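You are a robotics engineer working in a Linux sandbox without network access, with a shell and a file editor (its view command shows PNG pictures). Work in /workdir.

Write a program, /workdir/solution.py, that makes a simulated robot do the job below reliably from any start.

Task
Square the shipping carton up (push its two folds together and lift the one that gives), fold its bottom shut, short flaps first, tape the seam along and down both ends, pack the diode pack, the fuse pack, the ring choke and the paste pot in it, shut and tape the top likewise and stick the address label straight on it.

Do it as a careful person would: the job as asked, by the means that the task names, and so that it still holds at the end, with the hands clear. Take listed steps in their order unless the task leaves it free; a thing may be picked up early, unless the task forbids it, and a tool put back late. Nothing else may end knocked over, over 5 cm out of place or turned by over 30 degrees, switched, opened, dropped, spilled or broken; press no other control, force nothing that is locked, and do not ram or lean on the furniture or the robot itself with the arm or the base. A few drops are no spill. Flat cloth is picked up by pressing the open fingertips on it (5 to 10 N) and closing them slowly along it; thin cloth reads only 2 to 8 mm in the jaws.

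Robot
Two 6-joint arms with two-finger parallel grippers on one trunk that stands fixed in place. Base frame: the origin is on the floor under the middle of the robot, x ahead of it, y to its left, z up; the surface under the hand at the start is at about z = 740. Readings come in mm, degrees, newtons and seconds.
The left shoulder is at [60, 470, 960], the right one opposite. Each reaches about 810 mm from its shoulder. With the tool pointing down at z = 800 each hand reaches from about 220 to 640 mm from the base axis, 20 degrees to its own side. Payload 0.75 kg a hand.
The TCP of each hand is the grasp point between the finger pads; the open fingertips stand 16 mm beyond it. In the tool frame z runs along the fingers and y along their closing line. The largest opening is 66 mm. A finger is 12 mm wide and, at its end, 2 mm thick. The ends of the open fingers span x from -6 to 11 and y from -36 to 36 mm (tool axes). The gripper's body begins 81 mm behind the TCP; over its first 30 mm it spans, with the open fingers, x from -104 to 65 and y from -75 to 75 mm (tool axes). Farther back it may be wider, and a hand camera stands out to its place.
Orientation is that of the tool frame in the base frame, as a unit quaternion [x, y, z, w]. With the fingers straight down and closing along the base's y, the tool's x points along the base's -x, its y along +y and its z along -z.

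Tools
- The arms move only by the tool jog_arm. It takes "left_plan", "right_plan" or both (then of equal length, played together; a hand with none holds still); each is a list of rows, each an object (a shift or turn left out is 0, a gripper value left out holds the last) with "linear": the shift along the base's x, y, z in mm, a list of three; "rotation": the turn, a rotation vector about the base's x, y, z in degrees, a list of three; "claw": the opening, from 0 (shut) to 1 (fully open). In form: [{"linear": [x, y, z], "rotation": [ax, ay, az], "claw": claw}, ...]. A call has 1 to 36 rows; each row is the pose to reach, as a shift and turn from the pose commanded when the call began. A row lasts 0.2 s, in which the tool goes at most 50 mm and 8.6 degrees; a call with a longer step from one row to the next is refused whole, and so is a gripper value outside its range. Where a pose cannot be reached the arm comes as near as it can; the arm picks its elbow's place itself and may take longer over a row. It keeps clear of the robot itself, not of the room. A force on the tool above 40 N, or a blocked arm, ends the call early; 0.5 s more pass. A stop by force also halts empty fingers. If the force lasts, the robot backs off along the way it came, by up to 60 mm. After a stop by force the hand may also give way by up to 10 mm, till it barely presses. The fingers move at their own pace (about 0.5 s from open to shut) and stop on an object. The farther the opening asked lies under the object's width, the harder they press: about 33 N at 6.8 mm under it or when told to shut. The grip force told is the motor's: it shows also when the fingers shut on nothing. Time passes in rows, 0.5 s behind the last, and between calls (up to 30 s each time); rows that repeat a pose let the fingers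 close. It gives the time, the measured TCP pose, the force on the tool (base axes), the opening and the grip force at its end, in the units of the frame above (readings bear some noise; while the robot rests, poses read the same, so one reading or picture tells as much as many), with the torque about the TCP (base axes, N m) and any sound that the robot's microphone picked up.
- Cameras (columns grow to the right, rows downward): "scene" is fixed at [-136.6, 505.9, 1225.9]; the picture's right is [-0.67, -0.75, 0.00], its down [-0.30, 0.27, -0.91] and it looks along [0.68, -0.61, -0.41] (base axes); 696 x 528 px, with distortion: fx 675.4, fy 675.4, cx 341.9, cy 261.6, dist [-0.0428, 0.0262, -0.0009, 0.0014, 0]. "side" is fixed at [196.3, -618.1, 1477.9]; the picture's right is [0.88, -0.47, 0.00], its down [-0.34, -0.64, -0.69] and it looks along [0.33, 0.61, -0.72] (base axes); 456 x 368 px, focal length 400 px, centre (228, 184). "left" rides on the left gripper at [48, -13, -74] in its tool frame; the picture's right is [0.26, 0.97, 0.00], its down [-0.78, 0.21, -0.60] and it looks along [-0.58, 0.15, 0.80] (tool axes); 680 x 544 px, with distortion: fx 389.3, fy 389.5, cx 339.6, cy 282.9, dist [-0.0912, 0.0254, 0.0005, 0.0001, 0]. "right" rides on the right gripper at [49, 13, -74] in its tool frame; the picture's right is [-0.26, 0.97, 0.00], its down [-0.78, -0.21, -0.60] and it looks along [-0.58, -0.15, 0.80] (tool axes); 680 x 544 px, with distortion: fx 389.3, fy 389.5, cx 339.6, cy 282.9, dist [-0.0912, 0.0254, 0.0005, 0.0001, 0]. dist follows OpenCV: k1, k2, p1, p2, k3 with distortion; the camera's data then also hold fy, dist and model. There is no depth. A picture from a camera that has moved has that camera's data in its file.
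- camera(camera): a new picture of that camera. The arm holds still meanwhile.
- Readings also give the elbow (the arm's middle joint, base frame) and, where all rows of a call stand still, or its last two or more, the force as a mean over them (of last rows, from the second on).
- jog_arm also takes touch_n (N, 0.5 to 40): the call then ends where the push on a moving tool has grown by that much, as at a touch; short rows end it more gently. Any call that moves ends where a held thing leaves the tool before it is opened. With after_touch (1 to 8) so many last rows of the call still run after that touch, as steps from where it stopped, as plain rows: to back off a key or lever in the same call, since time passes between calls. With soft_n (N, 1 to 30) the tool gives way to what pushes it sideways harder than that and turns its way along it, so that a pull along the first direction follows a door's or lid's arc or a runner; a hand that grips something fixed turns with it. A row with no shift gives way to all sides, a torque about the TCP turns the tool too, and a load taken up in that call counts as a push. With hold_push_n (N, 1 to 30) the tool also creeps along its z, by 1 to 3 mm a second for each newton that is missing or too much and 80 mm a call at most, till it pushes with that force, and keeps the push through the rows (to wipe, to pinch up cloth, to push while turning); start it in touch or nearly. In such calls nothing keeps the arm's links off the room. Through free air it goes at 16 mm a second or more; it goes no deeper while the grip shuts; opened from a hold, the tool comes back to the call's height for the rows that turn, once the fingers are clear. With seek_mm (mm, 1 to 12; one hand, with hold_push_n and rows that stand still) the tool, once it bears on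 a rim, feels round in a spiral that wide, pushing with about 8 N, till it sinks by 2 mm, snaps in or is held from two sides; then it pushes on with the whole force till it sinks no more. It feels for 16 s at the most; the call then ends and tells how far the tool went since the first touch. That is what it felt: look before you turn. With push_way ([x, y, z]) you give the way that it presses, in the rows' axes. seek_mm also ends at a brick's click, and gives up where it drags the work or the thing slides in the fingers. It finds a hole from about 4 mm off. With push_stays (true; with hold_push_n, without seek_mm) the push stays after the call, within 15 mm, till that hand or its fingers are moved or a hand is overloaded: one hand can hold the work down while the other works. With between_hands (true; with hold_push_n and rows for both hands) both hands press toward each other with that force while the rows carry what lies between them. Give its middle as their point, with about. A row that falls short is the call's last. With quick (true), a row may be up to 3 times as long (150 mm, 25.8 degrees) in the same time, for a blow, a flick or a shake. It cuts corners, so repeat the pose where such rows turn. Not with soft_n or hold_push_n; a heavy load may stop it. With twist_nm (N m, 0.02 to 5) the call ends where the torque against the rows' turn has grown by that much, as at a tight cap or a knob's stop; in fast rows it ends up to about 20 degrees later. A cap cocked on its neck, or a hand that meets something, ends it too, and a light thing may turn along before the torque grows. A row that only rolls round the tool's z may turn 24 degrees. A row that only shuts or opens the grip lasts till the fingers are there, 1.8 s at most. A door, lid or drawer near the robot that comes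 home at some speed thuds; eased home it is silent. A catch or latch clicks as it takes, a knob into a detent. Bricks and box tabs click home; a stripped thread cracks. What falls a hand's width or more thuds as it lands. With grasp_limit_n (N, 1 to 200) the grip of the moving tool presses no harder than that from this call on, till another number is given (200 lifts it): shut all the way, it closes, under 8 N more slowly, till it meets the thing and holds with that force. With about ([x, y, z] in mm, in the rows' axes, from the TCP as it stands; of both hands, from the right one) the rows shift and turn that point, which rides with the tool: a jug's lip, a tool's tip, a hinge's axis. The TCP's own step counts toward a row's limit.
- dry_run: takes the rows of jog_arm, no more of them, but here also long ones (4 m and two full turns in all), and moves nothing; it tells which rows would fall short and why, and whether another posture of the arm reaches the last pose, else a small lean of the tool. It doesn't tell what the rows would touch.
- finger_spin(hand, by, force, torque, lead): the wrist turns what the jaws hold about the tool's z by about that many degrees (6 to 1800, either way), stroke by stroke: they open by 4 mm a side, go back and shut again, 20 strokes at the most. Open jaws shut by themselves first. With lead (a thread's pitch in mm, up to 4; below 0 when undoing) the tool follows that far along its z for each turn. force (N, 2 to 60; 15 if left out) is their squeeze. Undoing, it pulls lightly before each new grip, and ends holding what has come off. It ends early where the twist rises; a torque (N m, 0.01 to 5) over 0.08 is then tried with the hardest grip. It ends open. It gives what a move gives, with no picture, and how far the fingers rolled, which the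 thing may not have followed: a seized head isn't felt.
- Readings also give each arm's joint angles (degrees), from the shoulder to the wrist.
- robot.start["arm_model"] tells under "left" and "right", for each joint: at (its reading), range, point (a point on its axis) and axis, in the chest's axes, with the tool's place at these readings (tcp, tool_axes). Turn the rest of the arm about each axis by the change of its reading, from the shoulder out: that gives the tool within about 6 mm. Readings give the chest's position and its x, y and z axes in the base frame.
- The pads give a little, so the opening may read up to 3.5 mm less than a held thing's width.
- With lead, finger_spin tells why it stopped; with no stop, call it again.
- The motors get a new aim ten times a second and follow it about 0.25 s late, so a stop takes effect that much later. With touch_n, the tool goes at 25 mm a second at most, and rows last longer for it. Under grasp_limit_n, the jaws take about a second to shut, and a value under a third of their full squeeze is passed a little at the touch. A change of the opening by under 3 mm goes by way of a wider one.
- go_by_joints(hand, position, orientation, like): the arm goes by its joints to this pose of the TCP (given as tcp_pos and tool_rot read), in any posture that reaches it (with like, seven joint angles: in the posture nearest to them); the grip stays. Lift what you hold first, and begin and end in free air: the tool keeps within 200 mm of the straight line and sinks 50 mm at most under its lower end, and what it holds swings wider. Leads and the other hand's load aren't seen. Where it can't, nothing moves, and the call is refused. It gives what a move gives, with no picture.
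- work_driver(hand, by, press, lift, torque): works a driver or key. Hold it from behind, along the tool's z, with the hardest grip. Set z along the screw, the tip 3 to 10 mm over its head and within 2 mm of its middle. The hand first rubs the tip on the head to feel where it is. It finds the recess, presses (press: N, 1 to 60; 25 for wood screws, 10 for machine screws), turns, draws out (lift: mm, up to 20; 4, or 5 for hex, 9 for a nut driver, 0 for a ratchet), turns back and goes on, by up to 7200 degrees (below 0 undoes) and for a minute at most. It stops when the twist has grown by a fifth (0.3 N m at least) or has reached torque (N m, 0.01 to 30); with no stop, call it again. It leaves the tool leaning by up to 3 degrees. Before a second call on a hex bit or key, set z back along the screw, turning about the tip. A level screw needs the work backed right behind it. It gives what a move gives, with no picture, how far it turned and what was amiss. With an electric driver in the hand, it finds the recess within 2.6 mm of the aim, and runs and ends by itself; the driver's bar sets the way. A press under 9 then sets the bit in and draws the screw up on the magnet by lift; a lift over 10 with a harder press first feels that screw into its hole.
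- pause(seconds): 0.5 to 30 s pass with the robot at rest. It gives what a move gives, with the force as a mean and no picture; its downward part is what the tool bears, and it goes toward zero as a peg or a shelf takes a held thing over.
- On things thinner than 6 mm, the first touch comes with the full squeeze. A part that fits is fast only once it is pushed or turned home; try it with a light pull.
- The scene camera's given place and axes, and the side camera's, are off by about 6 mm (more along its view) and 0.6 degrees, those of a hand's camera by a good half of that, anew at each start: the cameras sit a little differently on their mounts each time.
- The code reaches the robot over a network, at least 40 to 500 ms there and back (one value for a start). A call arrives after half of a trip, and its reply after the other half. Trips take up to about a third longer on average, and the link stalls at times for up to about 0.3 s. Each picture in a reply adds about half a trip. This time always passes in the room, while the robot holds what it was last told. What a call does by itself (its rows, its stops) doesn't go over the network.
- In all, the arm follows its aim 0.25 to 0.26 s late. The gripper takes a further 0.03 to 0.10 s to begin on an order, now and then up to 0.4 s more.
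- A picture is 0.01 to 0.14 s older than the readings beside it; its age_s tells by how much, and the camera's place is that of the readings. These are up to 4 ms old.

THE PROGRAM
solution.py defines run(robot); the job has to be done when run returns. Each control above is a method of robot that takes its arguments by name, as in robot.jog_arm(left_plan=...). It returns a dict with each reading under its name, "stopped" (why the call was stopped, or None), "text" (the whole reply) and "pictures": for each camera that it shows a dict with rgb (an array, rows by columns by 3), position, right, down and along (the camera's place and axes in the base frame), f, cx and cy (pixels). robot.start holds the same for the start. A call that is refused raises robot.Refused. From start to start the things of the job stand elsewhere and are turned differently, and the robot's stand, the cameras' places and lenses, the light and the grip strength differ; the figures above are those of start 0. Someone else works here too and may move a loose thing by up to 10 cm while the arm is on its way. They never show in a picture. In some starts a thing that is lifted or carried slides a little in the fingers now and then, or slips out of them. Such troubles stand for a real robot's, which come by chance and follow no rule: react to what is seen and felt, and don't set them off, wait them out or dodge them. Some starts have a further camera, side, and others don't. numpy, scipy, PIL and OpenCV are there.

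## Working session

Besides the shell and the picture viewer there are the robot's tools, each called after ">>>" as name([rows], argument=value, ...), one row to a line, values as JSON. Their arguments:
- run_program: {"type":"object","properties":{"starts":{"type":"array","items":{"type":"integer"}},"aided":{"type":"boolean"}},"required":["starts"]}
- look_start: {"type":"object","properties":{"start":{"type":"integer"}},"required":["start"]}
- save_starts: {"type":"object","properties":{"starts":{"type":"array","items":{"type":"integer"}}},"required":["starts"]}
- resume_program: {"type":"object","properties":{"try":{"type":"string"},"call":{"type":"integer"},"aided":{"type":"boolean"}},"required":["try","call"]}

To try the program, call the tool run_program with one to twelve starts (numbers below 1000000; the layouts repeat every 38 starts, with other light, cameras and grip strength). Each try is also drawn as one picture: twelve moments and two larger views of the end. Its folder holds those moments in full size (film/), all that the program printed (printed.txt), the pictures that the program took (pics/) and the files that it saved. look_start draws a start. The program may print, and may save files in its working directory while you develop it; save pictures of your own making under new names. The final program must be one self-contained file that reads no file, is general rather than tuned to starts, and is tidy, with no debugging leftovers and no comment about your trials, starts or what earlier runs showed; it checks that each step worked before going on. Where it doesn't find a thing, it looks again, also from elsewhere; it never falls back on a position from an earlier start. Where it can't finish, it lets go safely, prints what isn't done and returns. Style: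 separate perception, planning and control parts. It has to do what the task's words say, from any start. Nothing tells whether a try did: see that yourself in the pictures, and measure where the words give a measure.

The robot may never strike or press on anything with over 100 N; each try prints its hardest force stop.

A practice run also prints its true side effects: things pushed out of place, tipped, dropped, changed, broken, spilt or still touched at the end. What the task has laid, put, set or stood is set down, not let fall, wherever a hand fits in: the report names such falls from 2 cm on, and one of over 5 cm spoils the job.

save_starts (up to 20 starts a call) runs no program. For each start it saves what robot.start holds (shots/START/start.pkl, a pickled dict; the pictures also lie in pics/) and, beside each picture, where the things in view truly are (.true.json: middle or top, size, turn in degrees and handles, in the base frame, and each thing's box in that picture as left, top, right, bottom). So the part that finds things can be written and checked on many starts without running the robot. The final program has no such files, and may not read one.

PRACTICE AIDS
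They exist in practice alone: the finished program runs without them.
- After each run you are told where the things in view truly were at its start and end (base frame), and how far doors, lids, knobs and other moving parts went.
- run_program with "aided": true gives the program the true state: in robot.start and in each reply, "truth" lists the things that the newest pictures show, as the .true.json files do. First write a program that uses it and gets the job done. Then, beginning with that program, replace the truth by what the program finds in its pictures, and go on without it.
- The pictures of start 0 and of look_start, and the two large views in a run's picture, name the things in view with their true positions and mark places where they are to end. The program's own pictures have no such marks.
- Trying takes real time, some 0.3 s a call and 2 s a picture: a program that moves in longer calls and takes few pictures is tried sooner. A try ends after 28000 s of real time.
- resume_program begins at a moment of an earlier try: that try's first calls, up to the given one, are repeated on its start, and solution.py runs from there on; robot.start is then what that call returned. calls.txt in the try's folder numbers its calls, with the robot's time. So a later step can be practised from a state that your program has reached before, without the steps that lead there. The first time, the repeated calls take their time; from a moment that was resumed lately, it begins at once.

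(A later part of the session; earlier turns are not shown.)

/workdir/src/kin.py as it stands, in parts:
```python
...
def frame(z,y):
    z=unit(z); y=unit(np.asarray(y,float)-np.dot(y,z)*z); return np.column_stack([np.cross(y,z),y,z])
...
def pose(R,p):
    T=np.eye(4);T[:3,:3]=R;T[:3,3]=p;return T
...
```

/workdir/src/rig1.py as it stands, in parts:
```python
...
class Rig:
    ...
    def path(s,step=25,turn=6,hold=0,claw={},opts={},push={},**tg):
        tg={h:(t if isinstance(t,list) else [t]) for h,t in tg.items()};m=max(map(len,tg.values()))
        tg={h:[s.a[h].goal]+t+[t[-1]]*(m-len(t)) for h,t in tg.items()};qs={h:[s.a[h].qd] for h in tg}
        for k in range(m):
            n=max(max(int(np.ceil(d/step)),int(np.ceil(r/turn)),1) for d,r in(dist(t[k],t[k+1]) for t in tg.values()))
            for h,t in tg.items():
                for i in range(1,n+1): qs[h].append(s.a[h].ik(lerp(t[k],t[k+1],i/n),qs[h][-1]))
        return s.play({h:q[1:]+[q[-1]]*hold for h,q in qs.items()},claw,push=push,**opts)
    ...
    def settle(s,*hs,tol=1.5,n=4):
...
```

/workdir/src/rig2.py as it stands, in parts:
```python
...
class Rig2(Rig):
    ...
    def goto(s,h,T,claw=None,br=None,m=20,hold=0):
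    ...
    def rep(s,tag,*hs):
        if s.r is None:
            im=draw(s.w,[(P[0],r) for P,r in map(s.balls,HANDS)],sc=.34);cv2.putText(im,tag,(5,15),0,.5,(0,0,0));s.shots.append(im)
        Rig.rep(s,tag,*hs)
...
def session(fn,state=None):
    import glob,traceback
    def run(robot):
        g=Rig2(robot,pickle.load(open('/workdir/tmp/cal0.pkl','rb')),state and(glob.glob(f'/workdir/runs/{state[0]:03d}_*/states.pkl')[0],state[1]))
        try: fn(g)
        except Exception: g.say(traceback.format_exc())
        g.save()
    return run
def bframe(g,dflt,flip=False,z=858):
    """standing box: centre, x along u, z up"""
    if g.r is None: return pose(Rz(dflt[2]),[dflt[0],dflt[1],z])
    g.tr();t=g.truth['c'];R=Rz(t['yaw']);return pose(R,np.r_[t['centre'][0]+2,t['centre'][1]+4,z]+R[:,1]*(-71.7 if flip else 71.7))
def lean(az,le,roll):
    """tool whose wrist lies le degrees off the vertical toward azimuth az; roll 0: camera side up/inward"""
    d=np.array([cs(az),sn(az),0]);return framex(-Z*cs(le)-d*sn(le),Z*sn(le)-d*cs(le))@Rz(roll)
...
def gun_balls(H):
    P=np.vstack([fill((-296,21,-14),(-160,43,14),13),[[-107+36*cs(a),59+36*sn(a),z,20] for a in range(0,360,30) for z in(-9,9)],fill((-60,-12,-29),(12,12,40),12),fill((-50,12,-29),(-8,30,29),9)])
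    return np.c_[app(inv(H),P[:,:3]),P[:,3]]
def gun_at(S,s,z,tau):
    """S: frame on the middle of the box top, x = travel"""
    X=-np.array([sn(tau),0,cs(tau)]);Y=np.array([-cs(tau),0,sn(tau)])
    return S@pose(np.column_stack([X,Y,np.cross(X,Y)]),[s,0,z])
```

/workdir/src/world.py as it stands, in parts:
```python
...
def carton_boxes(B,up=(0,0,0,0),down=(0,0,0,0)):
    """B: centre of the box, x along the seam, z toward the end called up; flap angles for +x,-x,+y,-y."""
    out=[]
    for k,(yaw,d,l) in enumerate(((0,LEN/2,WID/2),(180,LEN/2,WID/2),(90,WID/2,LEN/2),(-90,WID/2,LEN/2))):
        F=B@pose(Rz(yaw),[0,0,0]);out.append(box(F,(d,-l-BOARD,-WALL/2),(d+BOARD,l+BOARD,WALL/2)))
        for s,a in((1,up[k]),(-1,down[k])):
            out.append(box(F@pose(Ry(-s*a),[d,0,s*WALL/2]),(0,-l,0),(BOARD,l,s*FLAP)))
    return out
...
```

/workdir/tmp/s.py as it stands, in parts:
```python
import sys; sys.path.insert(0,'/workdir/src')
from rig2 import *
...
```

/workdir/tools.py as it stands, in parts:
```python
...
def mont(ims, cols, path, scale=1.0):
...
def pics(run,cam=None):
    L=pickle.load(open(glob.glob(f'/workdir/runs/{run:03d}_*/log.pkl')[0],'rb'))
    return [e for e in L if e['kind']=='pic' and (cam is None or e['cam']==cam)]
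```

```bash
cd /workdir; cat src/kin.py src/cam0.py src/world.py; cat show.py dry.py tools.py; cat runs/032*/out.txt
```

```text
import numpy as np, cv2, pickle, os, time
from scipy.spatial.transform import Rotation as Rot
np.set_printoptions(precision=1,suppress=True,linewidth=170)
def unit(v):
    v=np.asarray(v,float); return v/np.linalg.norm(v)
def rv(v): return Rot.from_rotvec(np.radians(v)).as_matrix()
def rotvec(R): return np.degrees(Rot.from_matrix(R).as_rotvec())
def frame(z,y):
    z=unit(z); y=unit(np.asarray(y,float)-np.dot(y,z)*z); return np.column_stack([np.cross(y,z),y,z])
def framex(z,x):
    z=unit(z); x=unit(np.asarray(x,float)-np.dot(x,z)*z); return np.column_stack([x,np.cross(z,x),z])
def pose(R,p):
    T=np.eye(4);T[:3,:3]=R;T[:3,3]=p;return T
def inv(T): return pose(T[:3,:3].T,-T[:3,:3].T@T[:3,3])
def app(T,p): return np.asarray(p,float)@T[:3,:3].T+T[:3,3]
def Ry(a):
    c,s=np.cos(np.radians(a)),np.sin(np.radians(a)); return np.array([[c,0,s],[0,1,0],[-s,0,c]])
def Rz(a):
    c,s=np.cos(np.radians(a)),np.sin(np.radians(a)); return np.array([[c,-s,0],[s,c,0],[0,0,1]])
def Rx(a):
    c,s=np.cos(np.radians(a)),np.sin(np.radians(a)); return np.array([[1,0,0],[0,c,-s],[0,s,c]])
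SIGN={'left':-1,'right':1}
SH={'left':np.array([60,470,960.]),'right':np.array([60,-470,960.])}
LO=np.array([-175,-104,2,-175,-105,-175.]);HI=np.array([175,70,178,175,126,175.])
UP=np.array([59.55,0,300.]);FORE=300.;TOOL=199.75
def chain(h,q):
    s=SIGN[h]; R1=Rz(s*q[0]);R2=R1@Ry(q[1]);E=SH[h]+R2@UP;R3=R2@Ry(q[2]);W=E+R3[:,2]*FORE
    R4=R3@Rz(s*q[3]);R5=R4@Ry(q[4]);R6=R5@Rz(s*q[5])
    pts=np.array([SH[h],SH[h],E,W,W,W]);ax=np.array([s*R1[:,2],R1[:,1],R2[:,1],s*R3[:,2],R4[:,1],s*R5[:,2]])
    return pose(R6,W+R6[:,2]*TOOL),pts,ax
def fk(h,q): return chain(h,q)[0]
def jac(h,q):
    T,P,A=chain(h,q); return np.vstack([np.cross(A,T[:3,3]-P).T/1000,A.T])
def ik_all(h,T):
    s=SIGN[h];W=T[:3,3]-T[:3,2]*TOOL-SH[h];a=np.degrees(np.arctan2(W[1],W[0]));r=np.hypot(W[0],W[1]);d=np.hypot(r,W[2])
    L=np.linalg.norm(UP);b=np.degrees(np.arctan2(UP[0],UP[2]))
    c=(d*d-L*L-FORE**2)/(2*L*FORE)
    if abs(c)>1: return []
    e=np.arccos(c);q2=np.degrees(np.arctan2(r,W[2])-np.arctan2(FORE*np.sin(e),L+FORE*c))-b;q3=np.degrees(e)+b
    M=(Rz(a)@Ry(q2+q3)).T@T[:3,:3];out=[]
    for g in(1,-1):
        q5=g*np.degrees(np.arccos(np.clip(M[2,2],-1,1)));q4=np.degrees(np.arctan2(g*M[1,2],g*M[0,2]));q6=np.degrees(np.arctan2(g*M[2,1],-g*M[2,0]))
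        out.append(np.array([s*a,q2,q3,s*q4,q5,s*q6]))
    return out
def margin(q): return min((q-LO).min(),(HI-q).min())
def ik(h,T,near):
    c=[q for q in ik_all(h,T) if margin(q)>0]
    return min(c,key=lambda q:np.abs(q-near).sum()) if c else None
def cam_pose(p): return pose(np.column_stack([p['right'],p['down'],p['along']]),p['position'])
from kin import *
class View:
    def __init__(s,p,T=None):
        s.rgb=p['rgb'];s.T=cam_pose(p) if T is None else T
        u,_,v=np.linalg.svd(s.T[:3,:3]);s.T=pose(u@v,s.T[:3,3])
        s.K=np.array([[p['f'],0,p['cx']],[0,p.get('fy',p['f']),p['cy']],[0,0,1.]]);s.d=np.array(p.get('dist',np.zeros(5)),float)
    def proj(s,P,T=None):
        c=app(inv(s.T if T is None else T),P);z=np.maximum(c[...,2],1e-3);x=c[...,0]/z;y=c[...,1]/z;r=np.minimum(x*x+y*y,3);k1,k2,p1,p2,k3=s.d
        f=1+k1*r+k2*r*r
        return np.stack([s.K[0,0]*(x*f+2*p1*x*y+p2*(r+2*x*x))+s.K[0,2],s.K[1,1]*(y*f+p1*(r+2*y*y)+2*p2*x*y)+s.K[1,2]],-1)
    def ray(s,uv):
        n=cv2.undistortPointsIter(np.asarray(uv,float).reshape(-1,1,2),s.K,s.d,None,None,(3,30,1e-6))[:,0]
        d=np.c_[n,np.ones(len(n))]@s.T[:3,:3].T
        return (d/np.linalg.norm(d,axis=1)[:,None]).reshape(np.shape(uv)[:-1]+(3,))
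    def hit(s,uv,z):
        d=s.ray(uv);o=s.T[:3,3];return o+d*((z-o[2])/d[...,2])[...,None]
    def rect(s,F,x0,x1,y0,y1,res,img=None):
        X,Y=np.meshgrid(np.arange(x0,x1,res),np.arange(y0,y1,res));uv=s.proj(app(F,np.stack([X,Y,0*X],-1))).astype(np.float32)
        return cv2.remap(s.rgb if img is None else img,uv[...,0],uv[...,1],cv2.INTER_CUBIC)
def tri(vs,uvs):
    A=np.zeros((3,3));b=np.zeros(3)
    for v,u in zip(vs,uvs):
        d=v.ray(u);M=np.eye(3)-np.outer(d,d);A+=M;b+=M@v.T[:3,3]
    return np.linalg.solve(A,b)
from kin import *
def _rot(axis,deg):
    c,s=np.cos(np.radians(deg)),np.sin(np.radians(deg));R=np.zeros((len(deg),3,3));i,j=(axis+1)%3,(axis+2)%3
    R[:,axis,axis]=1;R[:,i,i]=R[:,j,j]=c;R[:,j,i]=s;R[:,i,j]=-s;return R
def fill(lo,hi,r):
    ax=[np.linspace(a+r,b-r,int(np.ceil((b-a-2*r)/(1.25*r)))+1) if b-a>2*r else [(a+b)/2] for a,b in zip(lo,hi)]
    P=np.stack(np.meshgrid(*ax),-1).reshape(-1,3);return np.c_[P,np.full(len(P),r)]
def finger_balls(gap):
    out=[]
    for z,a,b,t in((13,-3,9,4),(6,-4,10,6),(-2,-6,11,9),(-12,-9,14,13),(-25,-14,18,18),(-42,-18,22,22),(-64,-25,29,27)):
        for s in(-1,1):
            y=s*(gap+t)/2;out.append(fill((a,y,z),(b,y,z),max(t/2,3)))
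    return np.vstack(out)
def body_balls(h):
    y=13*SIGN[h]
    return np.vstack([fill((-24,-78,-97),(24,78,-97),17),fill((-5,0,-215),(-5,0,-100),36),fill((33,y-21,-86),(66,y+21,-86),16),fill((25,y,-105),(55,y,-105),14),
        fill((-108,-27,-117),(-35,27,-117),22)])
def arm_balls(h,Q,tool):
    Q=np.atleast_2d(Q);s=SIGN[h];R2=_rot(2,s*Q[:,0])@_rot(1,Q[:,1]);E=SH[h]+R2@UP;R3=R2@_rot(1,Q[:,2]);W=E+R3[:,:,2]*FORE
    R6=R3@_rot(2,s*Q[:,3])@_rot(1,Q[:,4])@_rot(2,s*Q[:,5]);P=W+R6[:,:,2]*TOOL
    f=np.linspace(0,1,8)[None,:,None];fore=E[:,None]*(1-f)+W[:,None]*f
    return np.concatenate([P[:,None]+tool[:,:3]@R6.transpose(0,2,1),fore],1),np.r_[tool[:,3],62,55,45,40,40,40,38,40]
def box(T,lo,hi):
    lo,hi=np.asarray(lo,float),np.asarray(hi,float);return T@pose(np.eye(3),(lo+hi)/2),np.abs(hi-lo)/2
def box_gaps(P,r,boxes):
    out=np.empty(P.shape[:-1]+(len(boxes),))
    for k,(T,half) in enumerate(boxes):
        d=np.abs((P-T[:3,3])@T[:3,:3])-half;m=np.maximum(d,0)
        out[...,k]=np.sqrt((m*m).sum(-1))+np.minimum(d.max(-1),0)-r
    return out
def ball_gaps(P,r,O,ro):
    d2=(P*P).sum(-1)[...,None]+(O*O).sum(-1)-2*P@O.T
    return (np.sqrt(np.maximum(d2,0))-ro).min(-1)-r
I4=np.eye(4)
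LEN,WID,WALL,FLAP,BOARD=200.,140.,91.,70.,3.5
def carton_boxes(B,up=(0,0,0,0),down=(0,0,0,0)):
    """B: centre of the box, x along the seam, z toward the end called up; flap angles for +x,-x,+y,-y."""
    out=[]
    for k,(yaw,d,l) in enumerate(((0,LEN/2,WID/2),(180,LEN/2,WID/2),(90,WID/2,LEN/2),(-90,WID/2,LEN/2))):
        F=B@pose(Rz(yaw),[0,0,0]);out.append(box(F,(d,-l-BOARD,-WALL/2),(d+BOARD,l+BOARD,WALL/2)))
        for s,a in((1,up[k]),(-1,down[k])):
            out.append(box(F@pose(Ry(-s*a),[d,0,s*WALL/2]),(0,-l,0),(BOARD,l,s*FLAP)))
    return out
def rrt(free,a,b,rng,tries=400):
    W=np.array([1.5,1.5,1.2,.5,.6,.3])
    def clear(p,q):
        n=int(np.linalg.norm((q-p)*W)/2.)+2;return free(np.linspace(p,q,n)[1:])
    if clear(a,b).all(): return [a,b]
    trees=[([a],[-1]),([b],[-1])];lo=np.maximum(np.minimum(a,b)-[25,55,45,50,50,50],LO+8);hi=np.minimum(np.maximum(a,b)+[25,10,35,50,50,50],HI-8)
    def grow(t,q):
        k=int(np.argmin((((np.array(t[0])-q)*W)**2).sum(1)));ok=clear(t[0][k],q);n=len(ok) if ok.all() else int(np.argmin(ok))-1
        if n<=0: return False,False
        t[0].append(t[0][k]+(q-t[0][k])*n/len(ok));t[1].append(k);return True,n==len(ok)
    def back(t):
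        k=len(t[0])-1;p=[]
        while k>=0: p.append(t[0][k]);k=t[1][k]
        return p
    for i in range(tries):
        s,t=trees[i%2],trees[1-i%2]
        if grow(s,rng.uniform(lo,hi))[0] and grow(t,s[0][-1])[1]:
            path=back(trees[0])[::-1]+back(trees[1])[1:]
            for _ in range(40):
                L=np.r_[0,np.cumsum(np.linalg.norm(np.diff(path,axis=0)*W,axis=1))];u=np.sort(rng.uniform(-.15,1.15,2).clip(0,1))*L[-1]
                p,q=(np.array([np.interp(x,L,c) for c in np.array(path).T]) for x in u)
                if ((L>u[0])&(L<u[1])).any() and clear(p,q).all(): path=[x for x,l in zip(path,L) if l<u[0]]+[p,q]+[x for x,l in zip(path,L) if l>u[1]]
            return path
def draw(world,arms,path=None,sc=.6):
    ims=[]
    for A,o in((np.array([[0,-1,0],[-1,0,0.]]),(400,850)),(np.array([[0,-1,0],[0,0,-1.]]),(400,1350)),(np.array([[1,0,0],[0,0,-1.]]),(0,1350))):
        im=np.full((int(680*sc),int((1000 if A[0,1] else 850)*sc),3),255,np.uint8);px=lambda P:((P@A.T+o)*sc).round().astype(int)
        for name,bs in world.items():
            for T,h in bs:
                C=px(app(T,np.array([[i,j,k] for i in(-1,1) for j in(-1,1) for k in(-1,1)])*h))
                for a in range(8):
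                    for b in(1,2,4):
                        if not a&b: cv2.line(im,tuple(C[a]),tuple(C[a|b]),(170,90,0) if name=='carton' else (150,150,150),1)
        for (P,r),c in zip(arms,((0,0,255),(255,0,0))):
            for p,x in zip(px(P),r): cv2.circle(im,tuple(p),int(x*sc),c,1)
        ims.append(im)
    return np.hstack(ims)
import sys,os
from tools import *
d=sorted(glob.glob('/workdir/runs/*'))[-1] if len(sys.argv)<2 or sys.argv[1]=='-' else glob.glob(f'/workdir/runs/{int(sys.argv[1]):03d}_*')[0]
print(d);print(open(d+'/out.txt').read())
L=[e for e in pickle.load(open(d+'/log.pkl','rb')) if e['kind']=='pic']
sc=float(sys.argv[2]) if len(sys.argv)>2 else .7
ims=[]
for e in L:
    i=cv2.resize(e['pic']['rgb'],(int(696*sc),int(544*sc)),interpolation=cv2.INTER_AREA);cv2.putText(i,f"{e['n']} {e['tag']}",(4,16),0,.55,(255,255,0),2);ims.append(i)
if ims: mont(ims,max(1,int(2000/(696*sc))),'/workdir/tmp/a.png')
import solution; solution.run(None)
import numpy as np, cv2, pickle, json, glob
from PIL import Image
def mont(ims, cols, path, scale=1.0):
    ims=[np.array(Image.open(i).convert('RGB')) if isinstance(i,str) else i for i in ims]
    ims=[cv2.resize(i,None,fx=scale,fy=scale,interpolation=cv2.INTER_AREA if scale<1 else cv2.INTER_CUBIC) if scale!=1 else i for i in ims]
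    h=max(i.shape[0] for i in ims); w=max(i.shape[1] for i in ims)
    rows=(len(ims)+cols-1)//cols
    o=np.zeros((rows*h,cols*w,3),np.uint8)
    for k,i in enumerate(ims):
        r,c=divmod(k,cols); o[r*h:r*h+i.shape[0],c*w:c*w+i.shape[1]]=i
    Image.fromarray(o).save(path)
def crop(p,box,s):
    i=np.array(Image.open(p).convert('RGB')) if isinstance(p,str) else p
    return cv2.resize(i[box[1]:box[3],box[0]:box[2]],None,fx=s,fy=s,interpolation=cv2.INTER_CUBIC)
def pics(run,cam=None):
    L=pickle.load(open(glob.glob(f'/workdir/runs/{run:03d}_*/log.pkl')[0],'rb'))
    return [e for e in L if e['kind']=='pic' and (cam is None or e['cam']==cam)]
139 settle 0 [array([0.7, 0.3])]
141 settle 1 [array([1.4, 0.3])]
144 flat | r e[ 0  0 -3] F[4 3 8] gap42 btf=1.2 lbf=94.6 lw=87.2 rbf=94.6 c[425.0, -164.0, 856.0]y-1.0t90
149 first | l e[ 2 -1  4] F[ 4 -3 13] gap0 | r e[ 2 -4 -4] F[-4 -4  5] gap43 bbf=90.5 ftf=3.9 lbf=95.4 lw=87.2 rbf=95.4 c[426.0, -168.0, 856.0]y-2.0t90
156 settle 3 [array([1.3, 0.1])]
158 30 | l e[-5 -5  1] F[ 5 -3 13] gap0 | r e[ 1 -2 -2] F[-8 -8  0] gap0 bbf=90.4 btf=6.2 fbf=5.5 ftf=-0.9 lbf=90.1 lw=87.3 rbf=90.0 c[426.0, -146.0, 856.0]y-3.0t90
159 60 | l e[-5 -4  1] F[-5  7 12] gap0 | r e[ 7 -5  4] F[-7 -9  7] gap0 bbf=90.4 btf=6.4 fbf=32.4 ftf=-1.2 lbf=90.1 lw=87.3 rbf=90.0 c[426.0, -145.0, 856.0]y-3.0t90
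160 97.5 | l e[-5 -4  1] F[-1 -2 10] gap0 | r e[ 7  2 12] F[ 5  2 20] gap0 bbf=90.4 btf=6.2 fbf=73.7 ftf=-0.9 lbf=90.0 lw=87.3 rbf=90.0 c[426.0, -146.0, 856.0]y-3.0t90
163 off | l e[ 0 -2 -2] F[ 11 -10  -1] gap0 | r e[2 0 1] F[ 2  1 -6] gap0 bbf=51.4 btf=1.7 fbf=42.3 ftf=-1.2 lbf=88.4 lw=87.3 rbf=88.6 c[427.0, -129.0, 856.0]y-4.0t90
169 settle 3 [array([2.4, 0.4])]
170 shut | r e[3 0 0] F[-4  1  3] gap22 bbf=51.4 btf=1.7 fbf=42.3 lbf=88.4 lw=87.3 rbf=88.6 c[427.0, -129.0, 856.0]y-4.0t90 red tape gun[467.0, -468.0, 769.0]y16.0t0
171 half | r e[ 2 -1 -1] F[-10   0  -3] gap22 bbf=51.4 btf=1.7 fbf=42.3 lbf=88.4 lw=87.3 rbf=88.6 c[427.0, -129.0, 856.0]y-4.0t90 red tape gun[484.0, -380.0, 843.0]y-28.0t32
172 raised | r e[ 3 -1  1] F[12 -2 -5] gap22 bbf=51.4 btf=1.7 fbf=42.3 lbf=88.4 lw=87.3 rbf=88.6 c[427.0, -129.0, 856.0]y-4.0t90 red tape gun[527.0, -419.0, 886.0]y-71.0t66
173 hanging | r e[ 1 -3 -2] F[-9  6 -2] gap22 bbf=51.4 btf=1.7 fbf=42.3 lbf=88.4 lw=87.3 rbf=88.6 c[427.0, -129.0, 856.0]y-4.0t90 red tape gun[539.0, -500.0, 946.0]y120.0t91
```

View /workdir/start0/pics/000_scene.png

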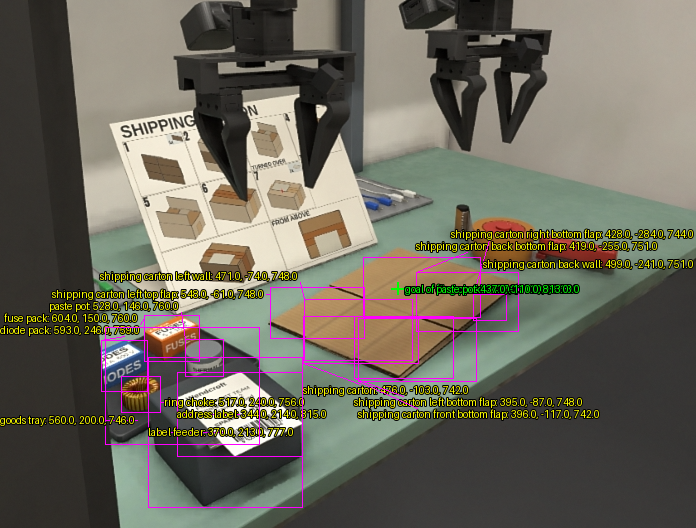

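```bash
cd /workdir; python3 -c "
from tools import *
for r in range(10,20):
    try: print(r,[(e['n'],e['cam'],e['tag']) for e in pics(r)])
    except Exception as e: print(r,e)
"; ls runs/032*/ runs/032*/film; ls tmp; cat shots/0/pics/000_scene.true.json | head -c 3500
```

```text
10 [(6, 'scene', ''), (10, 'scene', '')]
11 [(29, 'left', ''), (30, 'right', '')]
12 [(31, 'left', ''), (32, 'right', '')]
13 [(48, 'scene', ''), (49, 'side', ''), (52, 'scene', '')]
14 [(50, 'scene', ''), (51, 'side', ''), (55, 'scene', ''), (56, 'side', ''), (57, 'left', ''), (58, 'right', '')]
15 [(2, 'scene', 'bg'), (4, 'scene', '-90'), (6, 'scene', '-75'), (8, 'scene', '-60'), (10, 'scene', '-45'), (12, 'scene', '-30'), (14, 'scene', '-15'), (16, 'scene', '0'), (18, 'scene', '15'), (20, 'scene', '30'), (22, 'scene', '45'), (24, 'scene', '60'), (26, 'scene', '75'), (28, 'scene', '90'), (30, 'scene', '[0.68, -0.61, -0.41]'), (32, 'scene', '[0.68, -0.61, -0.41]'), (34, 'scene', '[0.7, -0.3, -0.7]'), (36, 'scene', '[0.7, -0.3, -0.7]'), (38, 'scene', '[0.2, -0.7, -0.7]'), (40, 'scene', '[0.2, -0.7, -0.7]'), (42, 'scene', '[0.0, -1, 0]'), (44, 'scene', '[0.0, -1, 0]')]
16 [(2, 'right', ''), (8, 'right', ''), (10, 'right', ''), (12, 'right', ''), (14, 'scene', ''), (18, 'scene', ''), (19, 'side', ''), (20, 'right', ''), (21, 'left', '')]
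17 [(27, 'left', ''), (32, 'left', ''), (34, 'left', ''), (36, 'left', ''), (38, 'left', ''), (40, 'left', ''), (41, 'scene', ''), (43, 'left', ''), (44, 'scene', '')]
18 [(48, 'left', ''), (52, 'left', '')]
19 [(48, 'left', ''), (50, 'left', ''), (51, 'scene', ''), (52, 'side', '')]
runs/032_start0/:
calls.txt
film
film.png
log.pkl
out.txt
pics
printed.txt
solution.py
states.pkl

runs/032_start0/film:
00_363s.png
01_363s.png
02_383s.png
03_383s.png
04_404s.png
05_404s.png
06_428s.png
07_428s.png
08_444s.png
09_444s.png
10_444s.png
11_444s.png
a.png
b.png
ba1.pkl
ba2.pkl
c.py
cal0.pkl
hull.npy
lay.py
s.py
{"time_s": 0.0, "things": [{"name": "shipping carton", "centre": [476.0, -103.0, 742.0], "size": [200.0, 91.0, 4.0], "yaw": -80.0, "tilt": 0, "foot_top_z": [740.0, 743.0], "box": [303, 316, 418, 363]}, {"name": "diode pack", "centre": [593.0, 246.0, 759.0], "size": [80.0, 45.0, 28.0], "yaw": -83.0, "tilt": 0, "foot_top_z": [745.0, 773.0], "box": [101, 340, 147, 391]}, {"name": "shipping carton inside", "top": [437.0, -110.0, 813.0], "size": [188.0, 128.0], "yaw": -80.0}, {"name": "fuse pack", "centre": [604.0, 150.0, 760.0], "size": [60.0, 40.0, 30.0], "yaw": -83.0, "tilt": 0, "foot_top_z": [745.0, 775.0], "box": [144, 315, 199, 361]}, {"name": "ring choke", "centre": [517.0, 240.0, 756.0], "size": [46.0, 46.0, 22.0], "yaw": -83.0, "tilt": 0, "foot_top_z": [745.0, 767.0], "box": [121, 376, 160, 412]}, {"name": "paste pot", "centre": [528.0, 146.0, 760.0], "size": [46.0, 46.0, 30.0], "yaw": -83.0, "tilt": 0, "foot_top_z": [745.0, 775.0], "box": [185, 339, 223, 376]}, {"name": "address label", "centre": [344.0, 214.0, 815.0], "size": [76.0, 114.0, 0.0], "yaw": -93.0, "tilt": 0, "foot_top_z": [814.0, 816.0], "box": [177, 372, 302, 456]}, {"name": "label feeder", "centre":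 [370.0, 213.0, 777.0], "size": [120.0, 118.0, 75.0], "yaw": -93.0, "tilt": 0, "foot_top_z": [740.0, 815.0], "box": [148, 357, 302, 507]}, {"name": "shipping carton left bottom flap", "centre": [395.0, -87.0, 748.0], "handles": [[372.0, -113.0, 749.0]], "moves": "turns", "axis": [0.17, -0.99, 0.03], "pivot": [430.0, -81.0, 748.0], "now": 0.0, "shut_open": [90.0, 0.0], "box": [354, 316, 453, 378]}, {"name": "shipping carton front bottom flap", "centre": [396.0, -117.0, 742.0], "handles": [[364.0, -90.0, 742.0]], "moves": "turns", "axis": [-0.17, 0.99, 0.0], "pivot": [431.0, -111.0, 742.0], "now": 0.0, "shut_open": [90.0, 0.0], "box": [358, 318, 476, 381]}, {"name": "shipping carton left wall", "centre": [471.0, -74.0, 748.0], "moves": "turns", "axis": [-0.99, -0.17, 0.0], "pivot": [483.0, -143.0, 749.0], "now": 2.0, "shut_open": [90.0, 0.0], "box": [304, 299, 412, 360]}, {"name": "shipping carton back bottom flap", "centre": [419.0, -255.0, 751.0], "handles": [[398.0, -291.0, 751.0]], "moves": "turns", "axis": [0.17, -0.99, 0.0], "pivot": [454.0, -249.0, 751.0], "now": 0.0, "shut_open": [90.0, 0.0], "box": [416, 272, 518, 331]}, {"name": "goods tray", "centre": [560.0, 200.0, 746.0], "size": [210.0, 170.0, 12.0], "yaw": -83.0, "tilt": 0, "foot_top_z": [740.0, 752.0], "box": [105, 327, 259, 444]}, {"name": "shipping carton left top flap", "centre": [548.0, -61.0, 748.0], "handles": [[574.0, -56.0, 748.0]], "moves": "turns", "axis": [-0.17, 0.99, -0.03], "pivot": [512.0, -67.0, 748.0], "now": 0.0, "shut_open": [90.0, 0.0], "box": [270, 287, 364, 338]}, {"name": "shipping carton right bottom flap", "centre": [428.0, -284.0, 744.0], "handles": [[397.0, -266.0, 743.0]], "moves": "turns", "axis": [-0.17, 0.99, -0.03], "pivot": [463.0, -278.0, 744.0], "now": -0.0, "shut_open": [90.0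, 0.0], "box": [473, 294, 506, 320]}, {"name": "shipping carton back wall", "centre": [499.0, -241.0, 751.0], "moves": "turns", "axis": [-0.99, -0.17, 0.0], "pivot": [516.0, -340.0, 749.0], "now": 178.0, "shut_open": [90.0, 0.0], "box": [363, 257, 480, 317]}]}
```

```bash
cd /workdir; python3 -c "
from tools import *
a=pics(16);b=pics(17)
mont([a[1]['pic']['rgb'],a[2]['pic']['rgb'],a[3]['pic']['rgb'],b[0]['pic']['rgb'],b[1]['pic']['rgb'],b[4]['pic']['rgb']],3,'tmp/a.png',.95)
"
```

```text
(no output)
```

View /workdir/tmp/a.png

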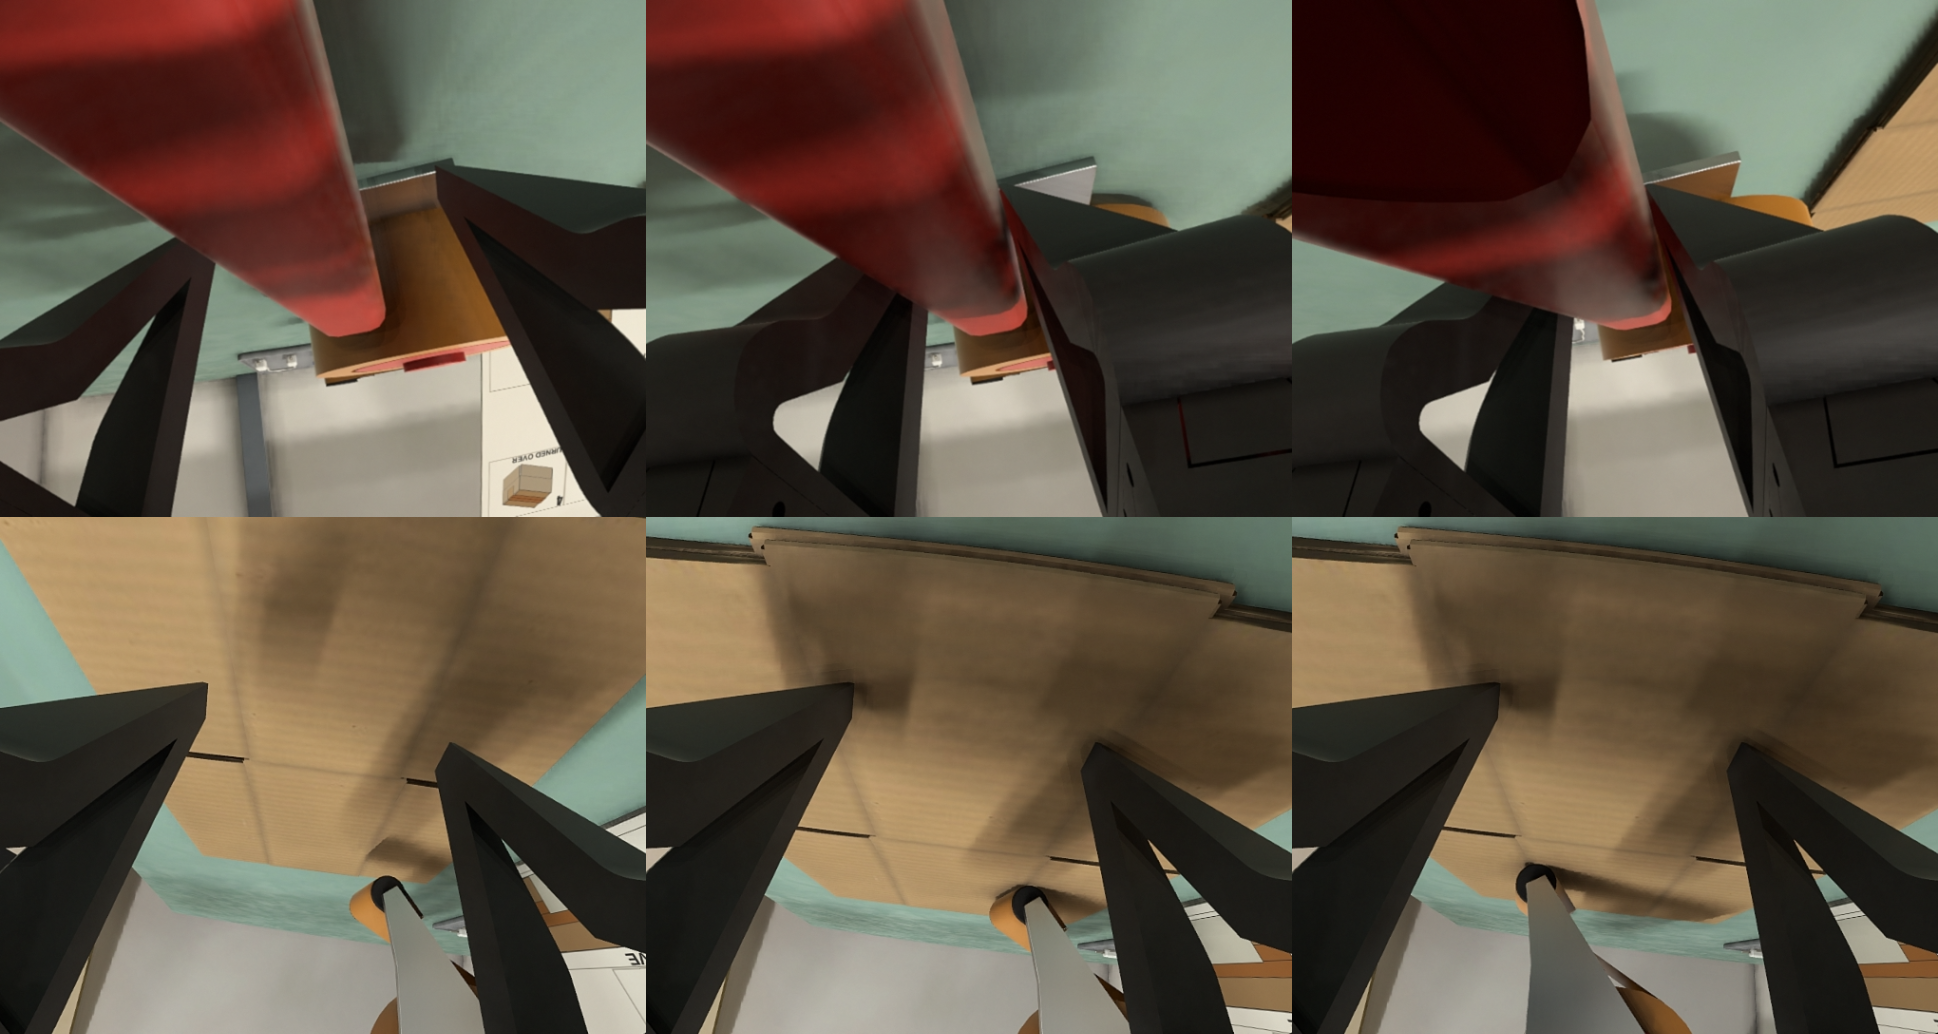

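```bash
cd /workdir; python3 -c "
from tools import *
for r in range(3,10):
    try: print(r,[(e['n'],e['cam'],e.get('tag')) for e in pics(r)])
    except Exception as e: print(r,e)
a=pics(16)
mont([a[0]['pic']['rgb'],a[5]['pic']['rgb'],a[8]['pic']['rgb']],3,'tmp/a.png',.95)
"; ls runs/00[3-6]*/pics | head -80
```

```text
3 'kind'
4 'n'
5 list index out of range
6 [(7, 'left', ''), (8, 'right', ''), (11, 'scene', ''), (13, 'scene', 8), (15, 'scene', 20), (17, 'scene', 45), (19, 'scene', 70), (21, 'scene', 90), (23, 'scene', 110), (25, 'scene', 'free'), (26, 'side', '')]
7 [(5, 'right', ''), (7, 'scene', ''), (9, 'scene', 8), (11, 'scene', 20), (13, 'scene', 45), (15, 'scene', 70), (17, 'scene', 90), (19, 'scene', 110), (21, 'scene', 'free'), (22, 'side', '')]
8 [(7, 'left', ''), (8, 'right', ''), (10, 'left', ''), (11, 'right', '')]
9 [(3, 'scene', ''), (6, 'left', ''), (7, 'right', ''), (12, 'scene', ''), (13, 'left', ''), (14, 'right', '')]
runs/003_start0/pics:
000_left.json
000_left.png
000_right.json
000_right.png
000_scene.json
000_scene.png
000_side.json
000_side.png
002_right.json
002_right.png
005_right.json
005_right.png
007_right.json
007_right.png
009_right.json
009_right.png
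012_right.json
012_right.png
014_right.json
014_right.png
017_right.json
017_right.png
018_scene.json
018_scene.png

runs/004_start0/pics:
000_left.json
000_left.png
000_right.json
000_right.png
000_scene.json
000_scene.png
000_side.json
000_side.png
002_scene.json
002_scene.png
003_side.json
003_side.png
005_right.json
005_right.png
008_right.json
008_right.png
010_right.json
010_right.png
013_right.json
013_right.png
016_right.json
016_right.png
018_right.json
018_right.png
021_right.json
021_right.png
023_right.json
023_right.png
026_right.json
026_right.png
028_right.json
028_right.png
031_right.json
031_right.png
033_right.json
033_right.png
036_right.json
036_right.png
039_right.json
039_right.png
041_right.json
041_right.png
044_right.json
044_right.png
046_right.json
046_right.png
049_right.json
049_right.png
051_right.json
051_right.png
054_right.json
054_right.png
056_right.json
```

View /workdir/tmp/a.png

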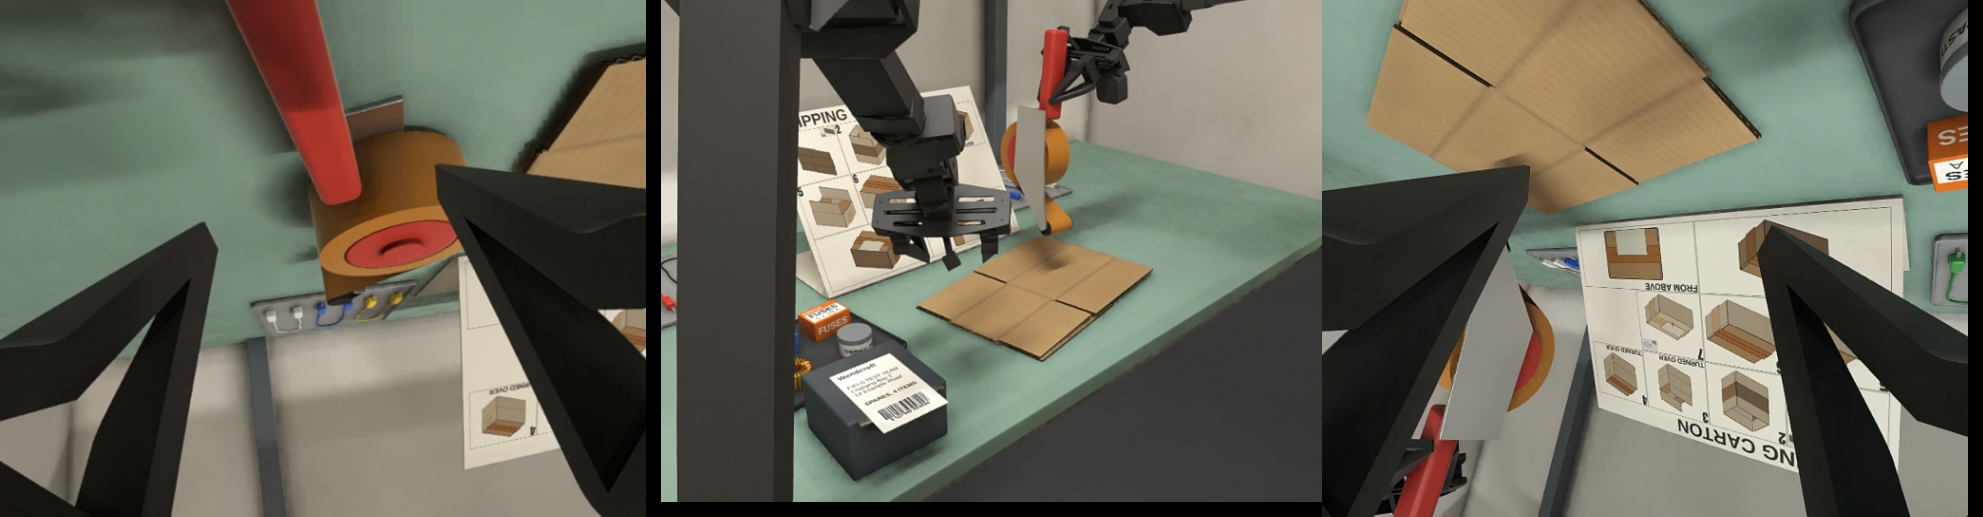

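```bash
cd /workdir; python3 -c "
from tools import *
f=sorted(glob.glob('runs/003_start0/pics/0[0-9][1-9]_right.png')+glob.glob('runs/005*/pics/0[0-9][1-9]_*t.png'))
print(f)
mont(f[:20],5,'tmp/a.png',.55)
"
```

```text
['runs/003_start0/pics/002_right.png', 'runs/003_start0/pics/005_right.png', 'runs/003_start0/pics/007_right.png', 'runs/003_start0/pics/009_right.png', 'runs/003_start0/pics/012_right.png', 'runs/003_start0/pics/014_right.png', 'runs/003_start0/pics/017_right.png']
```

View /workdir/tmp/a.png

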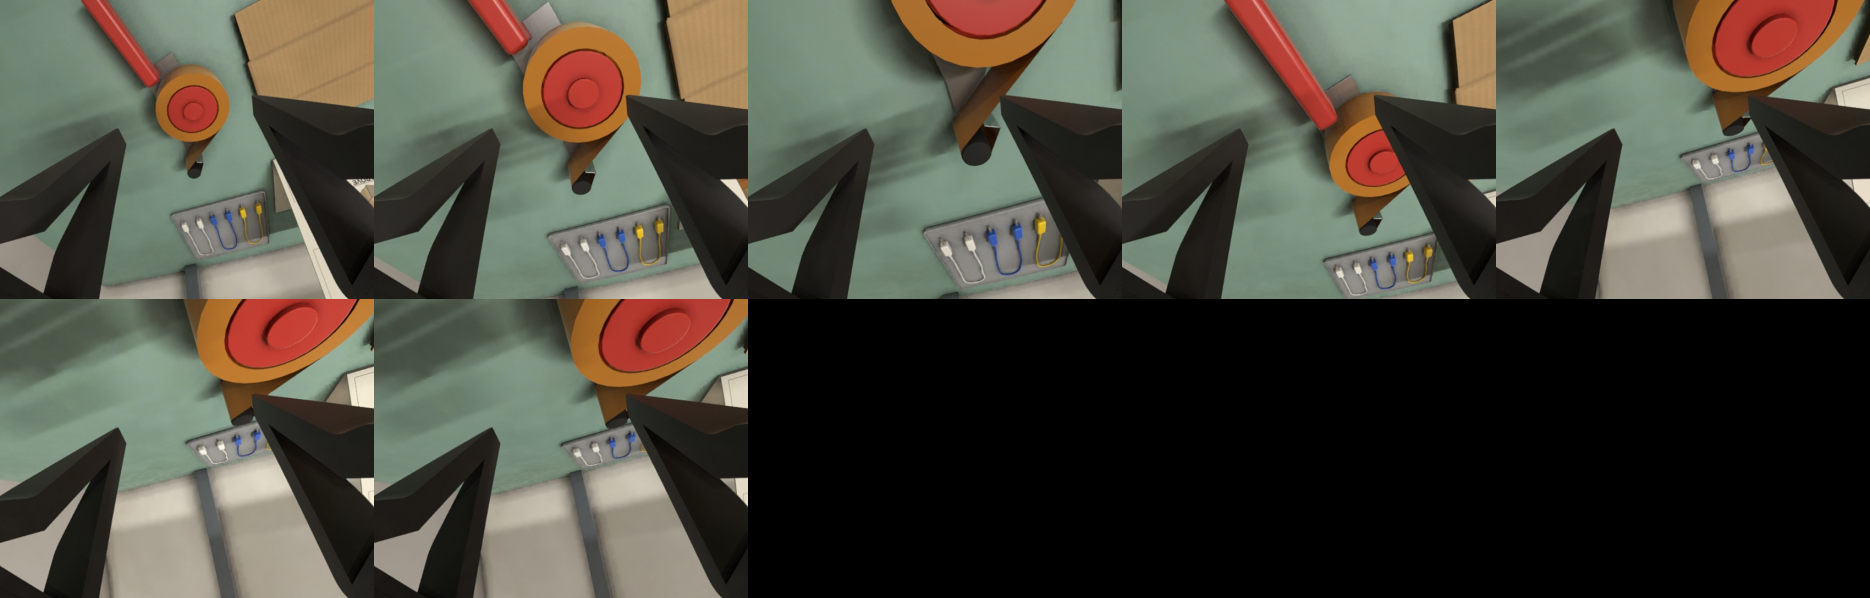

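```bash
cd /workdir; cat > solution.py <<'E'
import sys; sys.path.insert(0,'/workdir/src')
from steps import *
H=pose(frame([0,0,-1],[0,1,0]),[-190,32,-8])
def job(g):
    g.watch=('c','red tape gun');B=bframe(g,(435,-57,-4));g.w['gun']=[];g.w['carton']=carton_boxes(B,(88,88,53,45));g.held['right']=gun_balls(H);g.gapc['right']=22
    S=B@pose(Rz(180),[0,0,49]);g.say(B[:3,3])
    G=lambda s,z,t:gun_at(S,s,z,t)@H
    RL=lean(150,38,0);P=lambda u,z:tip(RL,app(B,[u,0,49+z]))
    g.goto('left',P(-40,70),claw=1);g.settle('left');g.w['carton']=[]
    g.path(left=P(-40,1),step=6,push=dict(left=-Z*15),hold=2);g.rep('pressed');g.w['carton']=carton_boxes(B,(90,90,90,90))
    g.goto('right',G(-140,40,0),br=None);g.path(right=G(-135,-50,3));g.settle('right');g.rep('ready');g.pic('scene');g.pic('side');g.pic('left')
    X=S[:3,0]
    g.path(right=G(-116,-50,3),step=4);g.rep('touch')
    g.path(right=G(-116,-50,3),push=dict(right=X*5+Z*5),hold=2);g.rep('5N');g.pic('scene')
    g.path(right=G(-116,-5,3),step=5);g.rep('up');g.pic('scene');g.pic('left')
    g.path(right=[G(-103.5-12.5*cs(a),12.5*sn(a),3) for a in (0,30,60,90)],push=dict(right=Z*-3));g.rep('edge');g.pic('scene');g.pic('left')
    g.path(right=G(-50,12.5,3),step=6);g.rep('top');g.pic('scene');g.pic('left');g.pic('side')
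run=session(job,(32,173))
E
python3 dry.py
```

```text
173 [435. -57. 858.]
173 settle 0 [array([0., 0.])]
173 pressed [ 65.  35.  73. 150. -45.  53.] [-24.  44.  74.  75. 113.  60.]
173 settle 0 [array([0., 0.])]
173 ready [ 65.  35.  73. 150. -45.  53.] [22. 49. 53. 93. 66. 73.]
173 touch [ 65.  35.  73. 150. -45.  53.] [23. 45. 61. 95. 66. 69.]
173 5N [ 65.  35.  73. 150. -45.  53.] [23. 45. 61. 95. 66. 69.]
173 up [ 65.  35.  73. 150. -45.  53.] [23. 43. 57. 92. 65. 76.]
173 edge [ 65.  35.  73. 150. -45.  53.] [24. 39. 60. 92. 65. 77.]
173 top [ 65.  35.  73. 150. -45.  53.] [27. 29. 77. 96. 63. 68.]
```

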